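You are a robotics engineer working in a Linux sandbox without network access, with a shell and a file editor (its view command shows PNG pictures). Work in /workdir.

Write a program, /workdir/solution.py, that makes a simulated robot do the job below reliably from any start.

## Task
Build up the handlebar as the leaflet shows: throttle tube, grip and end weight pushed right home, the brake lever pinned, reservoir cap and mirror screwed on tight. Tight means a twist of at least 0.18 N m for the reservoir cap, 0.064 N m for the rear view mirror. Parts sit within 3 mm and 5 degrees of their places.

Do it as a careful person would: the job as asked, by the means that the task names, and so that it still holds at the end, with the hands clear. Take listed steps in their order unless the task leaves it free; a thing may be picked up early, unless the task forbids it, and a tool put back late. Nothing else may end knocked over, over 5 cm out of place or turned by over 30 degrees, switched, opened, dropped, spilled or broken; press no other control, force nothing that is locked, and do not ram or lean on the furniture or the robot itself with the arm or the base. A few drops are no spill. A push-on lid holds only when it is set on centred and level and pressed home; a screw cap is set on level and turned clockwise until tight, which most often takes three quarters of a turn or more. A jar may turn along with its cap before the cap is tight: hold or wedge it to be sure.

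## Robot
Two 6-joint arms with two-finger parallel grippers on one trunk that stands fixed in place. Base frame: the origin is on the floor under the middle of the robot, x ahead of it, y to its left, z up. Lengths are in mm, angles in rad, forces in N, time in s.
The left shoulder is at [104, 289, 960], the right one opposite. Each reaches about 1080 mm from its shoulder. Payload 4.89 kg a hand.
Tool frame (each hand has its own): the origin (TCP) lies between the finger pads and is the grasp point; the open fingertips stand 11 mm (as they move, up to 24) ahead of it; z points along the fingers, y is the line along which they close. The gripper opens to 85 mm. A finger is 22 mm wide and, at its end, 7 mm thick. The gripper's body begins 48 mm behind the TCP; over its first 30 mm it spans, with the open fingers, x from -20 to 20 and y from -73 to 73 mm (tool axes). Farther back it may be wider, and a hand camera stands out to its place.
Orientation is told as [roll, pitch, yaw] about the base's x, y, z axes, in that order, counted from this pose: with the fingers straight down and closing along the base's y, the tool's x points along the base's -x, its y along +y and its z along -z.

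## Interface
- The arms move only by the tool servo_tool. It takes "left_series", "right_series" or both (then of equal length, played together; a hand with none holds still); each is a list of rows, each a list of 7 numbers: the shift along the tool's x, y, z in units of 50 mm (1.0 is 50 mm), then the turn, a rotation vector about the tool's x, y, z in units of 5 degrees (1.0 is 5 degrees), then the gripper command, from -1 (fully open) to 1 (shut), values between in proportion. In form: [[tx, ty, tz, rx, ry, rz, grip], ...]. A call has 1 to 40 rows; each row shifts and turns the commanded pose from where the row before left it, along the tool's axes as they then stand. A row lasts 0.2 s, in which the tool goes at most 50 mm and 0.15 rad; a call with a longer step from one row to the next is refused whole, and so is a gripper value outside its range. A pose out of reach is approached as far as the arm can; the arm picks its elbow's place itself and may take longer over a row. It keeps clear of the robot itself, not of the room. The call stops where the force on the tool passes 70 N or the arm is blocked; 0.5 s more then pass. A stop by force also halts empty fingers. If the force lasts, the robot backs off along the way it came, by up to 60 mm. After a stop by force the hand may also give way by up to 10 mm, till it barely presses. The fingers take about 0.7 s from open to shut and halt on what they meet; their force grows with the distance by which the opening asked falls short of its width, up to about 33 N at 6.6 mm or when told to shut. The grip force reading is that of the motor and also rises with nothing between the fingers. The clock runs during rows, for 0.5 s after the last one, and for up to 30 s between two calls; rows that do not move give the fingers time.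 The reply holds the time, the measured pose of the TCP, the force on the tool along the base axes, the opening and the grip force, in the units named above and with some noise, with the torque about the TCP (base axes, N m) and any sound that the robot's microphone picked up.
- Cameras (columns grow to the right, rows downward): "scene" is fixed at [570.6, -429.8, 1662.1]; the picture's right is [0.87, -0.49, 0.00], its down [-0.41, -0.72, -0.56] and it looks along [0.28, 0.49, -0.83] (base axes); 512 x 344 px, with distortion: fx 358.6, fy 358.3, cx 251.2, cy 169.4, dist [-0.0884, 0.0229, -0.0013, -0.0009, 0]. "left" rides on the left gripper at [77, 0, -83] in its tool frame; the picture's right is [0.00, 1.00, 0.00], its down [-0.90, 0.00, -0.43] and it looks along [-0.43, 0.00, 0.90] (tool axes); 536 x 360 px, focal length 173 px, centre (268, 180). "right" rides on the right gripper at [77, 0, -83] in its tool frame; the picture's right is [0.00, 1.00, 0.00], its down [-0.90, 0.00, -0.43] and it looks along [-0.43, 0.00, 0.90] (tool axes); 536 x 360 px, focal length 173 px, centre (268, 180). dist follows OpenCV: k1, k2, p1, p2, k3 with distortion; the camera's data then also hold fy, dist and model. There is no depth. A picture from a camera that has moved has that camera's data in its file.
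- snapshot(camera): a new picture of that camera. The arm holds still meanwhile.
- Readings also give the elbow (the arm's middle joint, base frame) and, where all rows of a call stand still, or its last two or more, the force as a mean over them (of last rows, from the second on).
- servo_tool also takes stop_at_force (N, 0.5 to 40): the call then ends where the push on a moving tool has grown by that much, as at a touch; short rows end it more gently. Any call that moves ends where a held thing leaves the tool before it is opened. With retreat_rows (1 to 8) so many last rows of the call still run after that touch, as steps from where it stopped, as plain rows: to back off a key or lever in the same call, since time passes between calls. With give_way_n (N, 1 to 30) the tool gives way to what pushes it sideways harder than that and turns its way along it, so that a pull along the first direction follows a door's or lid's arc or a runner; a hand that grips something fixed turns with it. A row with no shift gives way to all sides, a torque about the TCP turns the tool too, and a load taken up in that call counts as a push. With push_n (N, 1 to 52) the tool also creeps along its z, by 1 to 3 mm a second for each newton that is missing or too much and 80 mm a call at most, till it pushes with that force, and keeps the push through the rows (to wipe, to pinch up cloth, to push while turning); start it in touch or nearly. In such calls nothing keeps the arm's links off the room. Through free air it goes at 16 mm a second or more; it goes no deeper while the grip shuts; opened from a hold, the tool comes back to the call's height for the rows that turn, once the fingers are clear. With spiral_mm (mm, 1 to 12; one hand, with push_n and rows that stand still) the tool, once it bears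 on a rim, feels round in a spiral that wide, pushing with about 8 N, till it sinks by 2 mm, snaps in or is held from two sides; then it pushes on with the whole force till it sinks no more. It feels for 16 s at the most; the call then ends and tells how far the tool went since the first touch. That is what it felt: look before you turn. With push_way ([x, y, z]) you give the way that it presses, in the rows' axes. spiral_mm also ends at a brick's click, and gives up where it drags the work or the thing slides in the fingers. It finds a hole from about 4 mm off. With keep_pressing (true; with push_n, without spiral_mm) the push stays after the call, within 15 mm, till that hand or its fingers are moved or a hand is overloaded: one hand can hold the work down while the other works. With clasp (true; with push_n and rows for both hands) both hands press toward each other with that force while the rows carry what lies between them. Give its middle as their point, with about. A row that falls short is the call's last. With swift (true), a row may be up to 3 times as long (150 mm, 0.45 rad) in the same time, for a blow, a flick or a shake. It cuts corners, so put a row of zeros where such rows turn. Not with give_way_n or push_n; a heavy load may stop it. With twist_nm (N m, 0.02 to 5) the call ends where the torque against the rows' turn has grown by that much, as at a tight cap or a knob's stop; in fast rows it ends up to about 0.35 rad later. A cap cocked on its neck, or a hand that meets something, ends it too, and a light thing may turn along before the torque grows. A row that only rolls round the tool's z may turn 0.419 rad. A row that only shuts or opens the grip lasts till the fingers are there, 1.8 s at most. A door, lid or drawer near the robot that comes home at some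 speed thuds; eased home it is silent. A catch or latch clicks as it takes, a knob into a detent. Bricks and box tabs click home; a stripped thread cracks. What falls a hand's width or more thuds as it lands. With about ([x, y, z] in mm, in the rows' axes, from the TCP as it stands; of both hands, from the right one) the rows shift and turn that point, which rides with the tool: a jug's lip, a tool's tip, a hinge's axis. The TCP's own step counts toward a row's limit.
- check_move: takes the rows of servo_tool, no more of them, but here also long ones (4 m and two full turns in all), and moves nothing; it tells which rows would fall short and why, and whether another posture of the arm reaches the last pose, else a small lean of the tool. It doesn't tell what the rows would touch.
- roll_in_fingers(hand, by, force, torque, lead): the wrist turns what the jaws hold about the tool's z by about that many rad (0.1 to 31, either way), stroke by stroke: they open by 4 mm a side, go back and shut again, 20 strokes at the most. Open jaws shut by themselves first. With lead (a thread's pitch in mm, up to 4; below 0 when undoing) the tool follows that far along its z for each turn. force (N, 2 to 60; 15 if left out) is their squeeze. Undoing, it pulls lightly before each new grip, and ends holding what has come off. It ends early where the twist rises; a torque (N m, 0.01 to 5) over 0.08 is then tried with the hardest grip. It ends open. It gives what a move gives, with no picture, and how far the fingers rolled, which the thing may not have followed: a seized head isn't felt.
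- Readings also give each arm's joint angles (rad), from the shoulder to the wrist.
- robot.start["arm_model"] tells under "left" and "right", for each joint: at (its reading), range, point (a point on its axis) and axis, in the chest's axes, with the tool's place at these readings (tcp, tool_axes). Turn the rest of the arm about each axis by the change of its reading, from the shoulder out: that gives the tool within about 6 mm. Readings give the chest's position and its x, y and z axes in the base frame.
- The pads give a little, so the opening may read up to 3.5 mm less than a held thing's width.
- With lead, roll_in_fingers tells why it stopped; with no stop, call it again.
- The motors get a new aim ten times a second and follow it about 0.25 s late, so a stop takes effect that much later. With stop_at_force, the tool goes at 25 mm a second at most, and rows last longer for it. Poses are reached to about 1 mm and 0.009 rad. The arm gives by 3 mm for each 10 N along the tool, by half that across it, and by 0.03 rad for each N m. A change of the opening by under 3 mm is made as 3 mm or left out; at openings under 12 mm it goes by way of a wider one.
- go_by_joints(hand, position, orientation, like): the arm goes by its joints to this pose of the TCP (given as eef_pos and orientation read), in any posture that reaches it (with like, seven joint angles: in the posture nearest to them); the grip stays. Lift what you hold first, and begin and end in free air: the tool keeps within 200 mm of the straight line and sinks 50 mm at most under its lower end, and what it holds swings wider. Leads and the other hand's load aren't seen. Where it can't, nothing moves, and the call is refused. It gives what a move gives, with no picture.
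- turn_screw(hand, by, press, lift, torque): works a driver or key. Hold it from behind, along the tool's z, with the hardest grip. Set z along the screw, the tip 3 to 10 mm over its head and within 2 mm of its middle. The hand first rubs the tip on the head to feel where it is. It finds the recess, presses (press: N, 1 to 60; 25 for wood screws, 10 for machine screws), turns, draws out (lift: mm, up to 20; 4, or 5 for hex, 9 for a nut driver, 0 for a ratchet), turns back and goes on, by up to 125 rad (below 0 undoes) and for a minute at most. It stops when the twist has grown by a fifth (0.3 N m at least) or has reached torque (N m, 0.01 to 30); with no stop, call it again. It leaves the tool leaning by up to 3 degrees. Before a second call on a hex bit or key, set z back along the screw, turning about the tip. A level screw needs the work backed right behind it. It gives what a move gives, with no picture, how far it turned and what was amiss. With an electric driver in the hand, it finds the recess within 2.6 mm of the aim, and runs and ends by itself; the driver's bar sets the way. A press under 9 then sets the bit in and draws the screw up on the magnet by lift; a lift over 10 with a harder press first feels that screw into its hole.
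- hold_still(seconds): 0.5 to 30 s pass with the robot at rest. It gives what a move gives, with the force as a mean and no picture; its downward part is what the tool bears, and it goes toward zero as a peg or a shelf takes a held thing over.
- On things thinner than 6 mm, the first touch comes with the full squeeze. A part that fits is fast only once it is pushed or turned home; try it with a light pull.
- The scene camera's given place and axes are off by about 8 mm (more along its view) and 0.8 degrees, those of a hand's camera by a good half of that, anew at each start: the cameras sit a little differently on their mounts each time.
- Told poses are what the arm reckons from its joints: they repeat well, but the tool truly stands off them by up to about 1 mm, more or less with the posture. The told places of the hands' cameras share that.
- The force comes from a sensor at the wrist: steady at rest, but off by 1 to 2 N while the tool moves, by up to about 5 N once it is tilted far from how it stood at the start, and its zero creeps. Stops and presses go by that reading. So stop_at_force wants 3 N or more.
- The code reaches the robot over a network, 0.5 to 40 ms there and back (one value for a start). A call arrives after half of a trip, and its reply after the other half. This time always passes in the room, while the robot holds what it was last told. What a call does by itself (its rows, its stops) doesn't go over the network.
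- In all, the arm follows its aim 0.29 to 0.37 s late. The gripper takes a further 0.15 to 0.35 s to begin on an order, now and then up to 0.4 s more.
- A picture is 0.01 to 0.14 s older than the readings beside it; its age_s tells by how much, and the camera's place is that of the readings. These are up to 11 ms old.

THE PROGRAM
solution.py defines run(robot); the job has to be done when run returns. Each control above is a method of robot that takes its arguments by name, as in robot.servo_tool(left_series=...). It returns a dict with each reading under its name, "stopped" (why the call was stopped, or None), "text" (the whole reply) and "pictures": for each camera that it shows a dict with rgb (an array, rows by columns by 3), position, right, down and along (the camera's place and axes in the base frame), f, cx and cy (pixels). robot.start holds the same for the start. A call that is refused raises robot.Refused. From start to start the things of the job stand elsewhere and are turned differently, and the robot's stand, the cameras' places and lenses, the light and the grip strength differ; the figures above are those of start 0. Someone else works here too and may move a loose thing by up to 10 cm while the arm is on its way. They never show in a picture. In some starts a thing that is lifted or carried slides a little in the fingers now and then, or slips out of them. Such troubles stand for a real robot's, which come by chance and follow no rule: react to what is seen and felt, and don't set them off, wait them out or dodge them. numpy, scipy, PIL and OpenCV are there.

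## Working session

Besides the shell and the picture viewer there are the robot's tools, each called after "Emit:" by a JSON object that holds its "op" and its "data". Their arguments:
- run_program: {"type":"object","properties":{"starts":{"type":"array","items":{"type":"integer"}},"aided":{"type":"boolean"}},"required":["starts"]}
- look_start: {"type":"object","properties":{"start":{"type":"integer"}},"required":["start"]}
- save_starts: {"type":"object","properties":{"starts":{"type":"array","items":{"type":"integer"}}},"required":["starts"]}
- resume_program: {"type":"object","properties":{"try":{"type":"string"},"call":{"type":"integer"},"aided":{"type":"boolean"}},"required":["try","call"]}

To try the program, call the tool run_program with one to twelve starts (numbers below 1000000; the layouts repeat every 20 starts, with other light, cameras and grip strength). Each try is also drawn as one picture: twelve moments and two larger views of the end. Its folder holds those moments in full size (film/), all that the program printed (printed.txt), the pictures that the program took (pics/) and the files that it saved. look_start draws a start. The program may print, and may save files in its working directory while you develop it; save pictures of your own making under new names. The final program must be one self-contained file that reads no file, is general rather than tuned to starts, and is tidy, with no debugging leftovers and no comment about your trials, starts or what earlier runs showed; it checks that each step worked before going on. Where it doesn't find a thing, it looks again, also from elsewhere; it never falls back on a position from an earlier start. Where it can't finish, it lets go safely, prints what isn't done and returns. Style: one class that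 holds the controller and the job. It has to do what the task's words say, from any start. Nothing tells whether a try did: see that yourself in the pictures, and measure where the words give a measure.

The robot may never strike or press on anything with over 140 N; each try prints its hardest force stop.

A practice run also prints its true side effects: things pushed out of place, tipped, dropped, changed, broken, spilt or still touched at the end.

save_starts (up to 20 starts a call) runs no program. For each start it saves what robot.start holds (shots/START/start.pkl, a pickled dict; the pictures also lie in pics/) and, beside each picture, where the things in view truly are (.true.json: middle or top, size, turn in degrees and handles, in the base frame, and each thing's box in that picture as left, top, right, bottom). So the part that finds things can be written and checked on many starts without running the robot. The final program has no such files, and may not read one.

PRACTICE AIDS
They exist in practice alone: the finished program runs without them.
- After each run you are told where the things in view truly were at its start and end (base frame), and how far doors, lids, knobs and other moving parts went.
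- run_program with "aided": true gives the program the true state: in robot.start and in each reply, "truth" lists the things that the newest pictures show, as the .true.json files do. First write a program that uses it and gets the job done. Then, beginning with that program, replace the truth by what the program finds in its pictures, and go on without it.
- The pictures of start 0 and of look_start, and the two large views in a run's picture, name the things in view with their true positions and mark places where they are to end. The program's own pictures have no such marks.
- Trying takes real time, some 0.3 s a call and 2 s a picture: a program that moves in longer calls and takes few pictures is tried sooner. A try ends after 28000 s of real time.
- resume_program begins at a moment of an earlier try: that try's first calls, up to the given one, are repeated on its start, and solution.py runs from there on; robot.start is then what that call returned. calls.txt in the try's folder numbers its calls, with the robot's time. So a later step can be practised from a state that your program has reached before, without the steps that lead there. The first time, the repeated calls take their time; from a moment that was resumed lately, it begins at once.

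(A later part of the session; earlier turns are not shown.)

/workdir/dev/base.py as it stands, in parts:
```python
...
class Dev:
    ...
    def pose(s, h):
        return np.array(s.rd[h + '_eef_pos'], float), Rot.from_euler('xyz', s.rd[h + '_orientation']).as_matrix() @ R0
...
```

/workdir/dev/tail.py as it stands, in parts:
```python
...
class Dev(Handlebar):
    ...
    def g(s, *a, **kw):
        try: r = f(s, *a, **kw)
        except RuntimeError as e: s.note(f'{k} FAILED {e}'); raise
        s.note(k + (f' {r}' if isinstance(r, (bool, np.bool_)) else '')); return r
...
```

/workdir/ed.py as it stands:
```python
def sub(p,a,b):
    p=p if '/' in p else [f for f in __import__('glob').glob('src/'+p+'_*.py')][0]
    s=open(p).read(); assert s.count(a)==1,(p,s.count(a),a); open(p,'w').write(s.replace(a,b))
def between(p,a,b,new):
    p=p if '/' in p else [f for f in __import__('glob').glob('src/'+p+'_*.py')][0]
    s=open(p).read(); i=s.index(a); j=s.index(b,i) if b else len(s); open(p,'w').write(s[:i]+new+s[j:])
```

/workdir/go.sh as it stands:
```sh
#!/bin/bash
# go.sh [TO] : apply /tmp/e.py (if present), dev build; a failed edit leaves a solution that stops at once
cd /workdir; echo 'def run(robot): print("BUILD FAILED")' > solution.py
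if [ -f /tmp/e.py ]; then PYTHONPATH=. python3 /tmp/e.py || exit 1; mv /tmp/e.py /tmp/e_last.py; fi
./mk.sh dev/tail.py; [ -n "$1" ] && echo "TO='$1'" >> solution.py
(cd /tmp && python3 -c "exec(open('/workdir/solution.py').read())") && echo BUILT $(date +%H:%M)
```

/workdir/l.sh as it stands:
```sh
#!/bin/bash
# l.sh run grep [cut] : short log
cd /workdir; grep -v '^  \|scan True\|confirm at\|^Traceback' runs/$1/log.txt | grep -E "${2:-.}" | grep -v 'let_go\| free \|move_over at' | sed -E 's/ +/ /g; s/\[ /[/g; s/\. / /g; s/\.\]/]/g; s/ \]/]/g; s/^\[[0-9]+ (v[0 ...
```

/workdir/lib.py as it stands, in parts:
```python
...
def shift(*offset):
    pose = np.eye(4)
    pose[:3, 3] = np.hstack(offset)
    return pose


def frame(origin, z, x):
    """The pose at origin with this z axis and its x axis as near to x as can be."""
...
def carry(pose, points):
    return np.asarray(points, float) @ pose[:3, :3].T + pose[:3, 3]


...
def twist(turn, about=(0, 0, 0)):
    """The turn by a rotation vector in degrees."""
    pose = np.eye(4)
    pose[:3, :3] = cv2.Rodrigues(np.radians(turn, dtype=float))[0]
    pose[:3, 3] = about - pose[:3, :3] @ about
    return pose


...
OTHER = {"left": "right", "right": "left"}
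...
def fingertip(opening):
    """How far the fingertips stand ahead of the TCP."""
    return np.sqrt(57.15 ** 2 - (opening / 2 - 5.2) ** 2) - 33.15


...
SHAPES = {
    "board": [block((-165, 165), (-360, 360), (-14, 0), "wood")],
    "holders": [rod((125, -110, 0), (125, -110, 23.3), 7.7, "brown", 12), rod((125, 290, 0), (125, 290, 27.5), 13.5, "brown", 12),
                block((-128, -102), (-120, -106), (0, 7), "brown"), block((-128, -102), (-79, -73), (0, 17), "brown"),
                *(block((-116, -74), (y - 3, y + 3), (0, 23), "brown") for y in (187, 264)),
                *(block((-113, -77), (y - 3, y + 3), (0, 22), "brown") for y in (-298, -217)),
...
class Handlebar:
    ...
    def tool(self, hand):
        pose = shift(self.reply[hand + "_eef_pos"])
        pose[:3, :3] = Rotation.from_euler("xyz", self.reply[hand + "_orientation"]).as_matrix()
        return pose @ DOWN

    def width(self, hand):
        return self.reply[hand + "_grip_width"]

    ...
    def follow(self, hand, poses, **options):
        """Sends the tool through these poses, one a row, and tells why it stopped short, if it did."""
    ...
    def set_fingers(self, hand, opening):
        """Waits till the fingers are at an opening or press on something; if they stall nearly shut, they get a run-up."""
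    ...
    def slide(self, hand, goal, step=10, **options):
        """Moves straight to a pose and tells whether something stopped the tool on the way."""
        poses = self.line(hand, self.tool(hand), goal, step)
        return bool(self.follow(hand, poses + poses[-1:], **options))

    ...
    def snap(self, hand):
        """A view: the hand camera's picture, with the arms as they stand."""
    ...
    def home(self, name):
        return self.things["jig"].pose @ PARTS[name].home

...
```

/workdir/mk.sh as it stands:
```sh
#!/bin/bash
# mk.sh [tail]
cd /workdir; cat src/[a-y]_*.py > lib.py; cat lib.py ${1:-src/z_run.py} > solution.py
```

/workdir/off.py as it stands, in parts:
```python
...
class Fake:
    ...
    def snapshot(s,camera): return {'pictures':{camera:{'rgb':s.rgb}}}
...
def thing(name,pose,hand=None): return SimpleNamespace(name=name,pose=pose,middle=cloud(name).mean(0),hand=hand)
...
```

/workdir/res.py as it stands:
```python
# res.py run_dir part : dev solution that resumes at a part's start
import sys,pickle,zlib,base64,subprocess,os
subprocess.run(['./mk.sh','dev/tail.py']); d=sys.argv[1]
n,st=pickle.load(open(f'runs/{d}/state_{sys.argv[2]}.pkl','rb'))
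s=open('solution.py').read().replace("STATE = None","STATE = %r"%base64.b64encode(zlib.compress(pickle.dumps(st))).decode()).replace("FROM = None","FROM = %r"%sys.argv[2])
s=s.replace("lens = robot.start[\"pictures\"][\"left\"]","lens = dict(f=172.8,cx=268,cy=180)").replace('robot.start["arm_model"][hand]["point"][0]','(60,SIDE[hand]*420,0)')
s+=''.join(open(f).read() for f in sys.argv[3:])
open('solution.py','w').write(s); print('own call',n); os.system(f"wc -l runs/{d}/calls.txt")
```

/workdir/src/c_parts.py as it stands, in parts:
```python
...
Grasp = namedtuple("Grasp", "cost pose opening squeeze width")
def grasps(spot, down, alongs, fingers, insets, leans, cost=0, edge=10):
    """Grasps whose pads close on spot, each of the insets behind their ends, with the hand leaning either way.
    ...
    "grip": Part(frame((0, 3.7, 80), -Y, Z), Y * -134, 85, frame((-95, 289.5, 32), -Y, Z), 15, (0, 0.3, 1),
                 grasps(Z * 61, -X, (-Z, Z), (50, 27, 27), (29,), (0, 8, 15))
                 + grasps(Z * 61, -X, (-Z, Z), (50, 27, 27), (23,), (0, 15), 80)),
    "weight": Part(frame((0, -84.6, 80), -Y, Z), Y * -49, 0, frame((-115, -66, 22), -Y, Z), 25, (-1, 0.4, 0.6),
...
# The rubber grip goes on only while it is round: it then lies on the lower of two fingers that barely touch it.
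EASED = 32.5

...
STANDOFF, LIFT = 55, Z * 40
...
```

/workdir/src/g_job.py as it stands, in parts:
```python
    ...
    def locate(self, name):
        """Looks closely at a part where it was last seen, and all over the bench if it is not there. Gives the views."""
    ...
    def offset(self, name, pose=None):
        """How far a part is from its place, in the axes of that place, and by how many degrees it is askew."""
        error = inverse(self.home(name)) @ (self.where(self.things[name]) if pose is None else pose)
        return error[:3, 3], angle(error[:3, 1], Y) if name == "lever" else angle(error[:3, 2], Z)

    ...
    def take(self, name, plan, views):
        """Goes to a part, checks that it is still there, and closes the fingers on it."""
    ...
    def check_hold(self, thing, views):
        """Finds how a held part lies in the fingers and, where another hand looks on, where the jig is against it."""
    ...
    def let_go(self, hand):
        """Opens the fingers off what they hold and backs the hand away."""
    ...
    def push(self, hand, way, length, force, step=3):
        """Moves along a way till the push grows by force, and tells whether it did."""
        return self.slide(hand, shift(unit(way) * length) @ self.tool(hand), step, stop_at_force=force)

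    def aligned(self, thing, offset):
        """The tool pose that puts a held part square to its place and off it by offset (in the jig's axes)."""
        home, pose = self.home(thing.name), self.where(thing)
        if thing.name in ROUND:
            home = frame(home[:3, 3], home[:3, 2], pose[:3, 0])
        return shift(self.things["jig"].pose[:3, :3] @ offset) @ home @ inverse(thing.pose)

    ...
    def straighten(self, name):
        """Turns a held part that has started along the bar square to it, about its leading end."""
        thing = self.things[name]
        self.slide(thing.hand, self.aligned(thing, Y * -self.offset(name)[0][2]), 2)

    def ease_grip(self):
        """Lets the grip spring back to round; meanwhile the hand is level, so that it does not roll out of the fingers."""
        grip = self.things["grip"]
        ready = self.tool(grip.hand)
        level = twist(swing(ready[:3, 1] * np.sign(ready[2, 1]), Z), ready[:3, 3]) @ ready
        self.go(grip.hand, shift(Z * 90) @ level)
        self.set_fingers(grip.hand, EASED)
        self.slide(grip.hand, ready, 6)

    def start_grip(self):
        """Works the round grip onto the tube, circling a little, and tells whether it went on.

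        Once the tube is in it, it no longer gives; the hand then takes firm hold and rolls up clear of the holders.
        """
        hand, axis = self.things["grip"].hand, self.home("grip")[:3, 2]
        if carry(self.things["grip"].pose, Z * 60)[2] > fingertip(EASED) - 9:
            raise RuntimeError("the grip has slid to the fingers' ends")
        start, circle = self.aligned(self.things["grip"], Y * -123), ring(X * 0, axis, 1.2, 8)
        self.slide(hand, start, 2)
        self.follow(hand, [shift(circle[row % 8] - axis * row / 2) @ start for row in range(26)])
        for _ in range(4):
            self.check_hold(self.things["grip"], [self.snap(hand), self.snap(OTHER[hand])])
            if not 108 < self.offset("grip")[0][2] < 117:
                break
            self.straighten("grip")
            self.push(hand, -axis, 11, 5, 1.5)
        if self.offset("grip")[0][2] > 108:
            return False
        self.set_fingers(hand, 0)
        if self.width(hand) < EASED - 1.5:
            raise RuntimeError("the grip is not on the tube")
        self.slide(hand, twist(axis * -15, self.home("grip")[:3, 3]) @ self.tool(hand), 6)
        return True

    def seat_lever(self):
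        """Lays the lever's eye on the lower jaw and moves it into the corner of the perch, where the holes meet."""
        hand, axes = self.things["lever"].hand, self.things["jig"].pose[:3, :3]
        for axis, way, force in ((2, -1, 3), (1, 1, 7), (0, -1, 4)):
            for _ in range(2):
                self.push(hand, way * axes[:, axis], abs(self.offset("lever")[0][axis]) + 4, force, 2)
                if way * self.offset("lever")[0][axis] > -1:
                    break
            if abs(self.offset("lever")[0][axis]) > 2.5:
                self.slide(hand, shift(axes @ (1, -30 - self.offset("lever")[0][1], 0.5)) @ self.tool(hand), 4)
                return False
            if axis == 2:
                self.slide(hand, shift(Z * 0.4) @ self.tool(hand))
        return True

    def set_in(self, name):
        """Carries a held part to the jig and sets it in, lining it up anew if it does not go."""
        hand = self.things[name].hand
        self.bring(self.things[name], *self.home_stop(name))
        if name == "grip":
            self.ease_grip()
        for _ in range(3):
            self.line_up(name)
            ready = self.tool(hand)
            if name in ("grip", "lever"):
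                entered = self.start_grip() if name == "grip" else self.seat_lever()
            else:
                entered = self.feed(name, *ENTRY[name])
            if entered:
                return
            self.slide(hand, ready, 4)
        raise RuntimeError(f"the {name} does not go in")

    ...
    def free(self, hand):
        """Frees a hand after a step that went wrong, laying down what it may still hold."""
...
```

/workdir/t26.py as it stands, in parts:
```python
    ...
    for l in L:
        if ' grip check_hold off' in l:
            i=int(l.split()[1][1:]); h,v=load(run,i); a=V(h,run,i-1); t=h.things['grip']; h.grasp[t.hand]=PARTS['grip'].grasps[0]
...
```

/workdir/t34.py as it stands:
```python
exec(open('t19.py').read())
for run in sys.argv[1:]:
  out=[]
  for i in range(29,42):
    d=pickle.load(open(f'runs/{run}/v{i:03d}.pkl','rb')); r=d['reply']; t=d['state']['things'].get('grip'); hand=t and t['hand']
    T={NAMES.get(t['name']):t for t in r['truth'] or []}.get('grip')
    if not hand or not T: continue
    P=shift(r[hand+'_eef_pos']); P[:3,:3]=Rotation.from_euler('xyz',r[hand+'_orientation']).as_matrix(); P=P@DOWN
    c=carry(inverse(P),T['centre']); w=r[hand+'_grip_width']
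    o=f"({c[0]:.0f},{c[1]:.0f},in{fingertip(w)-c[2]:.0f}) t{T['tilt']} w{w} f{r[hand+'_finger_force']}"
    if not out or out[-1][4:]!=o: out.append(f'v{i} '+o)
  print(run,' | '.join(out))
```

```bash
cd /workdir; timeout 100 python3 t34.py 060_start{22,24,8}; for r in 22 24 8; do ./l.sh 060_start$r 'grip (ho|start|loc)' 110 | sed -n 3,14p; done
```

```text
060_start22 v31 (1,1,in25) t90 w27.7 f1.0 | v32 (2,-0,in23) t90 w32.7 f1.1 | v33 (1,0,in17) t90 w32.7 f0.2 | v34 (-8,1,in2) t93 w32.7 f0.9 | v36 (-9,0,in-1) t96 w32.7 f0.4 | v37 (-9,-0,in-2) t96 w32.3 f1.1 | v38 (9,-34,in-84) t92 w32.3 f0.1 | v39 (9,-34,in-84) t92 w32.3 f0.0
060_start24 v31 (-0,-0,in27) t90 w27.7 f1.0 | v32 (0,1,in27) t90 w32.8 f0.4 | v33 (0,1,in27) t90 w32.8 f0.9 | v34 (0,0,in27) t90 w32.8 f0.4 | v35 (0,0,in27) t90 w32.8 f1.0 | v36 (-13,0,in11) t93 w32.8 f1.6 | v38 (-14,0,in10) t95 w32.8 f0.2 | v39 (-14,0,in10) t95 w32.8 f0.9 | v40 (-14,0,in11) t90 w32.8 f0.4 | v41 (-14,1,in11) t90 w32.8 f0.4
060_start8 v31 (3,-0,in26) t90 w27.5 f1.3 | v32 (2,1,in22) t90 w32.5 f0.2 | v33 (1,2,in17) t90 w32.5 f0.5 | v34 (0,2,in15) t88 w32.5 f0.3 | v35 (0,2,in14) t89 w32.5 f1.0 | v36 (-4,2,in7) t92 w33.2 f2.5 | v38 (-4,2,in8) t90 w33.2 f2.4
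v49 grip locate at [67.2 -184.7 18.6] tilt 92 s.60/136,.68/141,.70/114 ERR [0.2 0.2 0.8] tilt 92
v56 grip locate at [-95.4 230.9 31.7] tilt 90 s.71/124,.74/135,.70/116 ERR [-0.3 0.9 0.8] tilt 90
v66 grip start_grip True off [1.7 1.4 103.4] 1.1 s.58/102,.47/41 r w34.6 F[-0.8 0.4 2.6]
v69 grip locate off [-1.1 -0.4 0.3] 0.2 s.79/139,.83/125,.68/102 ERR [-0.4 1 1.3] tilt 90
v43 grip start_grip False off [-0.7 -2.8 123.1] 4.7 s.51/75,.41/51 r w33.1 F[-1.7 -1.7 -1.7] ERR [2.5 -1.9 -1.
v49 grip start_grip FAILED the grip has slid to the fingers' ends off [26.5 10.8 136.7] 3.6 s.22/65,.50/85 r w
v55 grip locate at [-32.4 -160.7 18.8] tilt 92 s.63/129,.71/123,.62/116 ERR [-0.1 0.3 -0.1] tilt 92
v62 grip locate at [-94.3 229.6 32.4] tilt 90 s.57/135,.72/136,.67/115 ERR [0.1 -0.4 0.6] tilt 90
v74 grip start_grip False off [-0.7 -1.8 119.5] 13.2 s.47/81,.45/58 r w34.3 F[0.1 -3.2 -1.6] ERR [-3.4 -0.1 -0
v82 grip start_grip True off [0.6 1.9 102.9] 1.1 s.54/80,.49/56 r w31.6 F[-2.9 0.6 -6.6]
v85 grip locate off [-0.8 0.1 99.2] 4.6 s.61/118,.76/133,.72/117 ERR [0.1 1.1 -0.8] tilt 94
v91 grip locate off [-1.4 -0.5 0.2] 0.1 s.71/131,.81/120,.71/101 ERR [-0.6 0.9 0.1] tilt 90
v42 grip locate off [0.1 -0.1 106.5] 6.7 s.56/118,.69/136,.66/127 ERR [-0.1 0.1 0.5] tilt 97
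v48 grip locate off [-1.4 -0.5 0.3] 0.1 s.69/136,.76/123,.73/103 ERR [-0.2 -0.5 -0.1] tilt 90
```

```bash
cd /workdir; cat > /tmp/e.py <<'E'
from ed import *
sub('c','grasps(Z * 61, -X, (-Z, Z), (50, 27, 27), (29,)','grasps(Z * 60, -X, (-Z, Z), (50, 26.3, 27), (29,)')
sub('c','grasps(Z * 61, -X, (-Z, Z), (50, 27, 27), (23,)','grasps(Z * 60, -X, (-Z, Z), (50, 26.3, 27), (23,)')
sub('c','''EASED = 32.5''','''GENTLE, EASED = 29.5, 32.6''')
between('g','    def ease_grip','    def seat_lever','''    def start_grip(self):
        """Hangs the grip's mouth on the bar's end, lets it spring back to round and works it onto the tube.

        Once the tube is in it, it no longer gives; the hand then takes firm hold and rolls up clear of the holders.
        """
        hand, axis = self.things["grip"].hand, self.home("grip")[:3, 2]
        if carry(self.things["grip"].pose, Z * 60)[2] > fingertip(GENTLE) - 15:
            raise RuntimeError("the grip has slid to the fingers' ends")
        self.slide(hand, self.aligned(self.things["grip"], Y * -117.7), 2, stop_at_force=3)
        self.opening[hand] = EASED
        self.follow(hand, [shift(axis * -k * k / 70) @ self.tool(hand) for k in range(12)])
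        for _ in range(4):
            self.check_hold(self.things["grip"], [self.snap(hand), self.snap(OTHER[hand])])
            off = self.offset("grip")[0]
            if off[2] < 108 or np.hypot(*off[:2]) > 9:
                break
            self.straighten("grip")
            self.push(hand, -axis, 6 if off[2] > 115.5 else 13, 5, 1.5)
        self.set_fingers(hand, GENTLE)
        if self.width(hand) < EASED - 1.3:
            self.slide(hand, shift(axis * 15) @ self.tool(hand), 4)
            return False
        self.set_fingers(hand, 0)
        self.slide(hand, twist(axis * -15, self.home("grip")[:3, 3]) @ self.tool(hand), 6)
        return True

''')
sub('g','''            self.ease_grip()
''','''            self.set_fingers(hand, GENTLE)
''')
E
./go.sh weight
```

```text
BUILT 03:24
```

Emit:
{"op": "run_program", "data": {"starts": [22,24,8], "aided": true}}

```text
start 22: the program ran to its end; ended at 282 s after 130 calls; force stops 0; side effects: none; picture: runs/061_start22/film.png
truly, at the start (base frame, mm): throttle tube middle [709.0, -387.0, 782.0], turned -38.0 degrees; rubber grip middle [709.0, 101.0, 786.0], turned -120.0 degrees; bar end weight middle [689.0, -226.0, 776.0], turned -92.0 degrees; brake lever middle [911.0, -365.0, 770.0], turned -90.0 degrees; pivot pin middle [972.0, -292.0, 756.0], turned -57.0 degrees; rubber diaphragm middle [792.0, 83.0, 760.0], turned 144.0 degrees; diaphragm plate middle [802.0, 273.0, 745.0], turned -21.0 degrees; reservoir cap middle [870.0, 125.0, 763.0], turned -131.0 degrees; rear view mirror middle [929.0, 165.0, 835.0], turned -90.0 degrees; handlebar middle [819.0, -104.0, 812.0], turned -90.0 degrees
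truly, at the end (base frame, mm): throttle tube middle [804.0, -182.0, 833.0], turned -180.0 degrees; rubber grip middle [804.0, -185.0, 833.0], turned 180.0 degrees; bar end weight middle [689.0, -226.0, 776.0], turned -95.0 degrees; brake lever middle [911.0, -365.0, 770.0], turned -90.0 degrees; pivot pin middle [972.0, -292.0, 756.0], turned -57.0 degrees; rubber diaphragm middle [792.0, 83.0, 760.0], turned 144.0 degrees; diaphragm plate middle [802.0, 273.0, 745.0], turned -21.0 degrees; reservoir cap middle [870.0, 125.0, 763.0], turned -131.0 degrees; rear view mirror middle [929.0, 165.0, 835.0], turned -90.0 degrees
Stopped: dev stop. Not done: weight, lever, pin, diaphragm, plate, cap, mirror.

start 24: the program ran to its end; ended at 389 s after 180 calls; force stops 0; side effects: none; picture: runs/061_start24/film.png
truly, at the start (base frame, mm): throttle tube middle [709.0, -288.0, 782.0], turned -34.0 degrees; rubber grip middle [709.0, 200.0, 786.0], turned -122.0 degrees; bar end weight middle [689.0, -126.0, 776.0], turned -92.0 degrees; brake lever middle [911.0, -265.0, 770.0], turned -90.0 degrees; pivot pin middle [957.0, -104.0, 760.0], turned 149.0 degrees; rubber diaphragm middle [632.0, 263.0, 755.0], turned -83.0 degrees; diaphragm plate middle [765.0, 299.0, 759.0], turned 94.0 degrees; reservoir cap middle [867.0, 219.0, 763.0], turned 4.0 degrees; rear view mirror middle [929.0, 265.0, 835.0], turned -90.0 degrees; handlebar middle [819.0, -4.0, 812.0], turned -90.0 degrees
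truly, at the end (base frame, mm): throttle tube middle [804.0, -83.0, 833.0], turned -180.0 degrees; rubber grip middle [804.0, -86.0, 833.0], turned -180.0 degrees; bar end weight middle [689.0, -126.0, 776.0], turned -96.0 degrees; brake lever middle [911.0, -265.0, 770.0], turned -90.0 degrees; pivot pin middle [955.0, -103.0, 761.0], turned 149.0 degrees; rubber diaphragm middle [632.0, 263.0, 755.0], turned -82.0 degrees; diaphragm plate middle [765.0, 299.0, 759.0], turned 94.0 degrees; reservoir cap middle [867.0, 219.0, 763.0], turned 4.0 degrees; rear view mirror middle [929.0, 265.0, 835.0], turned -90.0 degrees
Trying anew: the grip has slid to the fingers' ends.
Stopped: dev stop. Not done: weight, lever, pin, diaphragm, plate, cap, mirror.

start 8: the program ran to its end; ended at 662 s after 305 calls; force stops 0; side effects: none; picture: runs/061_start8/film.png
truly, at the start (base frame, mm): throttle tube middle [709.0, -288.0, 782.0], turned -40.0 degrees; rubber grip middle [709.0, 200.0, 786.0], turned -119.0 degrees; bar end weight middle [689.0, -126.0, 776.0], turned -93.0 degrees; brake lever middle [911.0, -265.0, 770.0], turned -90.0 degrees; pivot pin middle [976.0, -170.0, 756.0], turned 6.0 degrees; rubber diaphragm middle [823.0, 374.0, 746.0], turned 80.0 degrees; diaphragm plate middle [645.0, 134.0, 759.0], turned -64.0 degrees; reservoir cap middle [850.0, 238.0, 763.0], turned -58.0 degrees; rear view mirror middle [929.0, 265.0, 835.0], turned -90.0 degrees; handlebar middle [819.0, -4.0, 812.0], turned -90.0 degrees; handlebar board middle [804.0, -30.0, 761.0], turned -90.0 degrees
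truly, at the end (base frame, mm): throttle tube middle [804.0, -83.0, 833.0], turned -180.0 degrees; rubber grip middle [804.0, -86.0, 833.0], turned 0.0 degrees; bar end weight middle [689.0, -126.0, 776.0], turned -101.0 degrees; brake lever middle [911.0, -265.0, 770.0], turned -90.0 degrees; pivot pin middle [976.0, -170.0, 756.0], turned 6.0 degrees; rubber diaphragm middle [823.0, 374.0, 746.0], turned 80.0 degrees; diaphragm plate middle [645.0, 134.0, 759.0], turned -64.0 degrees; reservoir cap middle [850.0, 238.0, 763.0], turned -58.0 degrees; rear view mirror middle [929.0, 265.0, 835.0], turned -90.0 degrees
Trying anew: the grip is not in the right hand.
Trying anew: the grip is not in the right hand.
Stopped: dev stop. Not done: weight, lever, pin, diaphragm, plate, cap, mirror.
```

```bash
cd /workdir; timeout 100 python3 t34.py 061_start{22,24,8}; for r in 22 24 8; do grep ' grip ' runs/061_start$r/log.txt | grep 'check_hold\|start_grip\|locate' | sed -E 's/ +/ /g; s/\[ /[/g; s/^\[[0-9]+ (v[0-9]+) [0-9]+s\]/\1/; s/grip check_hold//' | cut -c1-120 | sed -n 3,12p; done
```

```text
061_start22 v31 (0,-1,in26) t90 w26.2 f1.6 | v32 (0,-0,in20) t90 w29.6 f1.0 | v33 (0,-0,in20) t90 w29.6 f0.8 | v34 (-0,0,in20) t89 w29.6 f1.3 | v35 (-0,-1,in20) t89 w29.6 f1.1 | v36 (0,-1,in19) t90 w29.6 f1.2 | v37 (0,-0,in20) t90 w29.6 f0.7 | v38 (-0,0,in10) t94 w33.4 f0.2 | v40 (1,-0,in7) t92 w33.4 f0.7
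061_start24 v31 (1,0,in28) t90 w26.9 f1.1 | v32 (-0,0,in20) t90 w30.0 f1.2 | v33 (-0,0,in20) t90 w30.0 f1.6 | v34 (-1,0,in20) t90 w30.0 f0.8 | v35 (-1,0,in21) t90 w30.0 f1.2 | v36 (-6,0,in5) t90 w33.1 f1.5 | v38 (-6,0,in1) t91 w29.6 f0.7 | v39 (-6,0,in1) t91 w29.6 f0.9 | v40 (-6,1,in1) t90 w29.6 f1.2 | v41 (-6,1,in1) t90 w29.6 f0.6
061_start8 v31 (2,0,in26) t90 w26.5 f1.0 | v32 (1,3,in19) t90 w29.5 f1.4 | v33 (2,2,in20) t90 w29.5 f0.8 | v34 (1,2,in19) t89 w29.5 f0.6 | v35 (2,2,in19) t89 w29.5 f1.0 | v36 (1,2,in20) t90 w29.5 f0.8 | v37 (2,3,in20) t90 w29.5 f1.1 | v38 (-2,2,in7) t92 w32.8 f0.8 | v40 (-7,-42,in-45) t92 w30.5 f0.0 | v41 (-7,-45,in-37) t92 w30.5 f0.0
v33  off [-2.7 -8.3 135.4] 0.4 s.50/123,.51/43 r w29.6 F[-0.3 0.1 3.2] ERR [1.5 -0.4 -0.3] tilt 90
v35  off [1.9 1.8 133.8] 0.9 s.56/120,.43/45 r w29.6 F[-0.4 0.5 3.8] ERR [-0.8 0.3 0.6] tilt 89
v37  off [2.3 -0.1 134.2] 0.1 s.56/121,.55/46 r w29.6 F[-0.5 0.2 4.2] ERR [-1.8 -0.2 0.4] tilt 90
v39  off [0.3 0.8 116.7] 8.8 s.58/117,.59/43 r w33.4 F[0.5 -0.6 3.5] ERR [-1.6 -0.1 0.4] tilt 94
v41  off [1.3 1.7 112.2] 5.2 s.54/120,.64/54 r w33.4 F[-0.8 -0.3 3.7] ERR [-1.1 0.2 0.8] tilt 92
v43  off [1.3 1.8 103.5] 4.8 s.57/116,.63/55 r w33.1 F[-1. 0. 4.5] ERR [-1.5 1.1 0.3] tilt 93
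v43 grip start_grip True off [2.3 2.2 103.7] 5.0 s.57/116,.63/55 r w34.6 F[2.2 -0.7 2.8]
v46 grip locate off [-1.1 -0.4 0.1] 0.1 s.79/140,.84/127,.72/106 ERR [-0.1 -0.1 1.4] tilt 90
v33  off [-4.1 -5.6 137.5] 0.4 s.51/97,.52/68 r w30.0 F[-1.2 0.3 -2.1] ERR [1.7 -1.2 -1.2] tilt 90
v35  off [-0.3 0.1 132.8] 0.5 s.50/96,.60/60 r w30.0 F[-1.2 0.9 -2. ] ERR [0.1 -0.5 -0.8] tilt 90
v37  off [-5. -14.5 123.3] 0.5 s.37/92,.73/62 r w33.1 F[-0.8 -0.8 -2. ] ERR [-1.2 1.6 -0.2] tilt 90
v37 grip start_grip False off [-5.2 -14.3 138.9] 0.5 s.37/92,.73/62 r w29.6 F[-0.9 0.9 -2.2]
v39  off [-6.5 -20.6 137.2] 0.8 s.52/114,.45/56 r w29.6 F[-0.9 0.4 -2.2] ERR [2.7 -1.5 -1.5] tilt 91
v41  off [1.5 1.8 133.6] 1.0 s.37/112,.55/81 r w29.6 F[-0.6 1.1 -2.3] ERR [-0.6 -0.9 -0.3] tilt 90
v43  off [1.3 -0.1 134.1] 0.5 s.33/112,.49/70 r w29.6 F[-1.1 0.6 -2.2] ERR [-1.7 -1.2 -0.1] tilt 91
v43 grip start_grip FAILED the grip has slid to the fingers' ends off [-0.8 0.4 134.1] 0.3 s.33/112,.49/70 r w29.6 F[-0.
v46 grip locate at [-95.1 231.2 32.6] tilt 90 s.58/137,.69/137,.62/117 ERR [0.3 -0.6 0.7] tilt 90
v50  at [-95.7 231.2 70.5] tilt 90 s.69/89 r w26.5 F[1. -0.8 -0.8] ERR [-0.3 -0.6 -0.4] tilt 90
v33  off [-5.6 -9. 137.1] 1.0 s.53/114,.49/67 r w29.5 F[-1.2 0.5 2.5] ERR [1.8 -2.7 -3.4] tilt 90
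v35  off [1.4 1.4 131.8] 1.5 s.41/108,.59/68 r w29.5 F[-1.5 0.5 2.5] ERR [-3.5 -2.9 -1.5] tilt 89
v37  off [0.1 -0.6 135.7] 0.2 s.52/106,.53/62 r w29.5 F[-1.5 0.3 2.8] ERR [-2.7 -2.5 -2.1] tilt 90
v39  off [-3.6 -8.3 124.9] 3.3 s.41/102,.54/59 r w32.8 F[-1.6 -0.3 1.8] ERR [-5.7 -2.6 0.4] tilt 92
v39 grip start_grip False off [-3.5 -8.5 138.6] 3.1 s.41/102,.54/59 r w27.5 F[-1.6 0.2 2.8]
v41  FAILED the grip is not in the right hand off [-2.7 -6.7 136.4] 4.2 s.12/112,.18/58 r w30.5 F[-1.6 0. 2.9] ERR [-31.
v52 grip locate at [36.1 -186.5 18.5] tilt 92 s.57/132,.62/134,.51/123 ERR [-0.1 -1.3 -0.2] tilt 92
v56  off [-21. -34.7 134.7] 7.2 s.62/108 r w22.5 F[-0.2 -0.1 -0.9] ERR [0.3 -2.6 0.8] tilt 92
v59 grip locate at [-94.6 234.7 32.9] tilt 90 s.64/139,.71/138,.67/117 ERR [0.2 0.9 0.2] tilt 90
v63  at [-93.7 231.3 71.2] tilt 90 s.62/96 r w26.8 F[0.2 -0.5 -0.6] ERR [1.1 -2.6 0.5] tilt 90
```

```bash
cd /workdir; cat > dev/x3.py <<'E'
def wall(beta, c, side, flip, fingers=(22, 0, 7)):
    b = np.radians(beta); z = -np.cos(b) * X - np.sin(b) * Z; up = np.sin(b) * X - np.cos(b) * Z
    origin = np.array([0, side * 13.2, 118.3]) - up * (11 - c * np.sin(b)) + z * (c * np.cos(b) - fingertip(fingers[2]))
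    return Grasp(0, frame(origin, z, up * flip), *fingers)
def flange(flip):
    return Grasp(0, frame(np.array([17.7 + fingertip(4), 0, 2]), -X, Y * flip), 16, 0, 3)
_sq = squashed_grip
def squashed_grip(width): return SHAPES['grip'] if width < 15 else _sq(width)
def build(s, name):
    if name != 'grip': raise RuntimeError('dev stop')
    s.cur = name
    def tr(hand):
        o = s.robot.snapshot(camera=hand); t = [t for t in o['truth'] if t['name'] == 'rubber grip'][0]
        return t['centre'], t['tilt'], t['yaw'], s.width(hand), s.reply[hand + '_finger_force']
    for tag, options, tilt in TESTS:
        try:
            views = s.locate('grip'); thing = s.things['grip']; rest = thing.pose.copy()
            plan = s.plan('grip', [(thing.pose, LIFT, tilt)], options)
            if plan is None: print(tag, 'no plan'); continue
            hand = plan.hand; print(tag, hand, plan.tool[:3, 2], plan.tool[:3, 0], tr(hand))
            s.close_on = lambda n, h, g: (s.grasp.__setitem__(h, g), s.set_fingers(h, g.squeeze))
            s.take('grip', plan, views); print('  closed', tr(hand)); t0 = s.tool(hand)
            s.slide(hand, shift(LIFT) @ t0, 5); s.snap(hand); print('  lifted', tr(hand))
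            s.slide(hand, shift(-20, -40, 80) @ t0, 20); s.slide(hand, shift(LIFT) @ t0, 20); s.snap(hand); print('  moved', tr(hand))
            s.slide(hand, t0, 4, stop_at_force=4); s.let_go(hand)
        except RuntimeError as e: print(tag, e); s.free('left'); s.free('right')
    raise RuntimeError('dev stop')
Dev.build = build
TESTS = [('wall45 c9', [wall(45, 9, sd, 1) for sd in (1, -1)], None), ('wall58 c10', [wall(58, 10, sd, 1) for sd in (1, -1)], None), ('flange40', [flange(1), flange(-1)], 40)]
E
python3 res.py 061_start22 grip dev/x3.py
```

```text
130 runs/061_start22/calls.txt
own call 65
```

```bash
cd /workdir && ls && cat dev/x3.py && wc -l src/* solution.py
```

```text
c0.py
c1.py
cal9.pkl
dev
ed.py
go.sh
l.sh
lg.sh
lib.py
log.txt
m0.py
mk.sh
o1.py
o2.py
off.py
par.sh
pics
res.py
runs
sh.py
sheet.py
shots
show.py
solution.py
src
start0
t1.py
t10.py
t11.py
t12.py
t13.py
t14.py
t15.py
t16.py
t17.py
t18.py
t19.py
t2.py
t20.py
t21.py
t22.py
t23.py
t24.py
t25.py
t26.py
t27.py
t28.py
t29.py
t3.py
t30.py
t31.py
t32.py
t33.py
t34.py
t35.py
t36.py
t4.py
t5.py
t6.py
t7.py
t8.py
t9.py
tab.py
v
def wall(beta, c, side, flip, fingers=(22, 0, 7)):
    b = np.radians(beta); z = -np.cos(b) * X - np.sin(b) * Z; up = np.sin(b) * X - np.cos(b) * Z
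    origin = np.array([0, side * 13.2, 118.3]) - up * (11 - c * np.sin(b)) + z * (c * np.cos(b) - fingertip(fingers[2]))
    return Grasp(0, frame(origin, z, up * flip), *fingers)
def flange(flip):
    return Grasp(0, frame(np.array([17.7 + fingertip(4), 0, 2]), -X, Y * flip), 16, 0, 3)
_sq = squashed_grip
def squashed_grip(width): return SHAPES['grip'] if width < 15 else _sq(width)
def build(s, name):
    if name != 'grip': raise RuntimeError('dev stop')
    s.cur = name
    def tr(hand):
        o = s.robot.snapshot(camera=hand); t = [t for t in o['truth'] if t['name'] == 'rubber grip'][0]
        return t['centre'], t['tilt'], t['yaw'], s.width(hand), s.reply[hand + '_finger_force']
    for tag, options, tilt in TESTS:
        try:
            views = s.locate('grip'); thing = s.things['grip']; rest = thing.pose.copy()
            plan = s.plan('grip', [(thing.pose, LIFT, tilt)], options)
            if plan is None: print(tag, 'no plan'); continue
            hand = plan.hand; print(tag, hand, plan.tool[:3, 2], plan.tool[:3, 0], tr(hand))
            s.close_on = lambda n, h, g: (s.grasp.__setitem__(h, g), s.set_fingers(h, g.squeeze))
            s.take('grip', plan, views); print('  closed', tr(hand)); t0 = s.tool(hand)
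            s.slide(hand, shift(LIFT) @ t0, 5); s.snap(hand); print('  lifted', tr(hand))
            s.slide(hand, shift(-20, -40, 80) @ t0, 20); s.slide(hand, shift(LIFT) @ t0, 20); s.snap(hand); print('  moved', tr(hand))
            s.slide(hand, t0, 4, stop_at_force=4); s.let_go(hand)
        except RuntimeError as e: print(tag, e); s.free('left'); s.free('right')
    raise RuntimeError('dev stop')
Dev.build = build
TESTS = [('wall45 c9', [wall(45, 9, sd, 1) for sd in (1, -1)], None), ('wall58 c10', [wall(58, 10, sd, 1) for sd in (1, -1)], None), ('flange40', [flange(1), flange(-1)], 40)]
   190 src/a_geo.py
   102 src/b_shapes.py
   135 src/c_parts.py
   184 src/d_motion.py
   261 src/e_vision.py
    75 src/f_plan.py
   493 src/g_job.py
     4 src/z_run.py
  1550 solution.py
  2994 total
```

Emit:
{"op": "resume_program", "data": {"try": "061_start22", "call": 65, "aided": true}}

```text
start 22: the program ran to its end; ended at 277 s after 81 calls; force stops 0; side effects: none; picture: runs/062_start22/film.png
truly, at the start (base frame, mm): throttle tube middle [709.0, -387.0, 782.0], turned -38.0 degrees; rubber grip middle [709.0, 101.0, 786.0], turned -120.0 degrees; bar end weight middle [689.0, -226.0, 776.0], turned -92.0 degrees; brake lever middle [911.0, -365.0, 770.0], turned -90.0 degrees; pivot pin middle [972.0, -292.0, 756.0], turned -57.0 degrees; rubber diaphragm middle [792.0, 83.0, 760.0], turned 144.0 degrees; diaphragm plate middle [802.0, 273.0, 745.0], turned -21.0 degrees; reservoir cap middle [870.0, 125.0, 763.0], turned -131.0 degrees; rear view mirror middle [929.0, 165.0, 835.0], turned -90.0 degrees; handlebar middle [819.0, -104.0, 812.0], turned -90.0 degrees
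truly, at the end (base frame, mm): throttle tube middle [804.0, -182.0, 833.0], turned 175.0 degrees; rubber grip middle [709.0, 100.0, 787.0], turned -179.0 degrees; bar end weight middle [689.0, -226.0, 776.0], turned -93.0 degrees; brake lever middle [911.0, -365.0, 770.0], turned -90.0 degrees; pivot pin middle [972.0, -292.0, 756.0], turned -57.0 degrees; rubber diaphragm middle [792.0, 83.0, 760.0], turned 144.0 degrees; diaphragm plate middle [802.0, 273.0, 745.0], turned -21.0 degrees; reservoir cap middle [870.0, 125.0, 763.0], turned -131.0 degrees; rear view mirror middle [929.0, 165.0, 835.0], turned -90.0 degrees
wall45 c9 left [ 0.1  0.7 -0.7] [-0.1  0.7  0.7] ([709.0, 101.0, 786.0], 90, -123.0, 85.1, 0.1)
  closed ([708.0, 100.0, 787.0], 90, -8.0, 6.5, 39.1)
  lifted ([707.0, 100.0, 826.0], 90, -29.0, 6.1, 38.6)
  moved ([707.0, 101.0, 827.0], 90, 9.0, 6.1, 38.7)
wall58 c10 left [ 0.3  0.9 -0.5] [-0.4  0.5  0.7] ([709.0, 101.0, 786.0], 90, 179.0, 22.0, 0.0)
  closed ([709.0, 101.0, 787.0], 90, -178.0, 6.5, 39.8)
  lifted ([708.0, 101.0, 826.0], 89, -172.0, 6.5, 39.6)
  moved ([709.0, 100.0, 826.0], 90, -173.0, 6.5, 38.9)
flange40 left [ 0.6  0.  -0.8] [-0.8  0.  -0.6] ([709.0, 100.0, 787.0], 90, -180.0, 22.0, 0.0)
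  closed ([709.0, 100.0, 787.0], 90, -180.0, 4.2, 36.4)
  lifted ([709.0, 100.0, 826.0], 90, 180.0, 4.2, 36.9)
  moved ([710.0, 100.0, 827.0], 90, 180.0, 4.2, 36.6)
Stopped: dev stop. Not done: grip, weight, lever, pin, diaphragm, plate, cap, mirror.
```

```bash
cd /workdir && cat sh.py && ls runs/062_start22/pics | head -50 && cat runs/062_start22/calls.txt | tail -90 | cut -c1-150
```

```text
# sh.py name run:i,i,i ... : crops with outlines
exec(open('t19.py').read())
name=sys.argv[1]; ims=[]; size=(268,180); sc=int(os.environ.get('SC',1))
for a in sys.argv[2:]:
    run,l=a.split(':')
    for i in map(int,l.split(',')):
        h,v=load(run,i); T=truths([v]).get(name); t=h.things.get(name)
        at=T['centre'] if T else carry(h.where(t,v),t.middle)
        im=draw(h,v,[t] if t and not os.environ.get('NO') else [],sc=sc,at=at,size=(400//sc,280//sc)); cv2.putText(im:=im.copy(),f'{run[-2:]}:{i}',(3,14),0,.5,(0,255,255)); ims.append(im)
        print(run,i,v.camera[0],T and (T['centre'],T['tilt'],T['yaw']),'tool',h.tool(v.camera)[:3,3].round(),h.tool(v.camera)[:3,2].round(2))
tile(ims,min(len(ims),4))
089_left.json
089_left.png
091_left.json
091_left.png
094_left.json
094_left.png
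095_left.json
095_left.png
099_left.json
099_left.png
101_left.json
101_left.png
103_left.json
103_left.png
105_left.json
105_left.png
107_left.json
107_left.png
108_left.json
108_left.png
112_left.json
112_left.png
113_left.json
113_left.png
119_left.json
119_left.png
121_left.json
121_left.png
123_left.json
123_left.png
124_left.json
124_left.png
128_left.json
128_left.png
130_left.json
130_left.png
132_left.json
132_left.png
134_left.json
134_left.png
136_left.json
136_left.png
137_left.json
137_left.png
141_left.json
141_left.png
142_left.json
142_left.png
147_left.json
147_left.png
57 140.8 s servo_tool
58 142.3 s servo_tool
59 144.2 s servo_tool
60 148.7 s servo_tool
61 152.6 s servo_tool
62 152.6 s snapshot
63 156.2 s servo_tool
64 156.2 s snapshot
65 159.5 s servo_tool
66 162.9 s servo_tool
67 166.3 s servo_tool
68 167.4 s servo_tool
69 167.4 s snapshot
70 170.6 s servo_tool
71 170.6 s snapshot
72 173.5 s servo_tool
73 173.5 s snapshot
74 175.9 s snapshot
75 177.8 s servo_tool
76 182.7 s servo_tool
77 182.7 s snapshot
78 185.5 s servo_tool
79 185.5 s snapshot
80 187.1 s servo_tool
81 187.1 s snapshot
82 189.0 s servo_tool
83 189.1 s snapshot
84 191.8 s servo_tool
85 191.8 s snapshot
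86 191.9 s snapshot
87 193.6 s servo_tool
88 195.3 s servo_tool
89 195.3 s snapshot
90 195.4 s snapshot
91 198.5 s servo_tool
92 200.0 s servo_tool
93 201.9 s servo_tool
94 205.7 s servo_tool
95 205.8 s snapshot
96 208.5 s servo_tool
97 208.5 s snapshot
98 210.9 s servo_tool
99 211.0 s snapshot
100 213.8 s snapshot
101 214.8 s servo_tool
102 219.9 s servo_tool
103 220.0 s snapshot
104 222.8 s servo_tool
105 222.9 s snapshot
106 224.4 s servo_tool
107 224.4 s snapshot
108 226.4 s servo_tool
109 226.4 s snapshot
110 229.1 s servo_tool
111 229.1 s snapshot
112 229.2 s snapshot
113 230.9 s servo_tool
114 232.4 s servo_tool
115 232.4 s snapshot
116 232.5 s snapshot
117 235.4 s servo_tool
118 236.8 s servo_tool
119 238.7 s servo_tool
120 242.4 s servo_tool
121 242.5 s snapshot
122 245.2 s servo_tool
123 245.2 s snapshot
124 247.7 s servo_tool
125 247.7 s snapshot
126 250.0 s snapshot
127 251.5 s servo_tool
128 254.4 s servo_tool
129 254.4 s snapshot
130 257.2 s servo_tool
131 257.2 s snapshot
132 258.8 s servo_tool
133 258.9 s snapshot
134 261.2 s servo_tool
135 261.2 s snapshot
136 263.9 s servo_tool
137 264.0 s snapshot
138 264.0 s snapshot
139 265.7 s servo_tool
140 267.2 s servo_tool
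141 267.3 s snapshot
142 267.3 s snapshot
143 270.4 s servo_tool
144 271.9 s servo_tool
145 273.8 s servo_tool
146 276.9 s servo_tool
```

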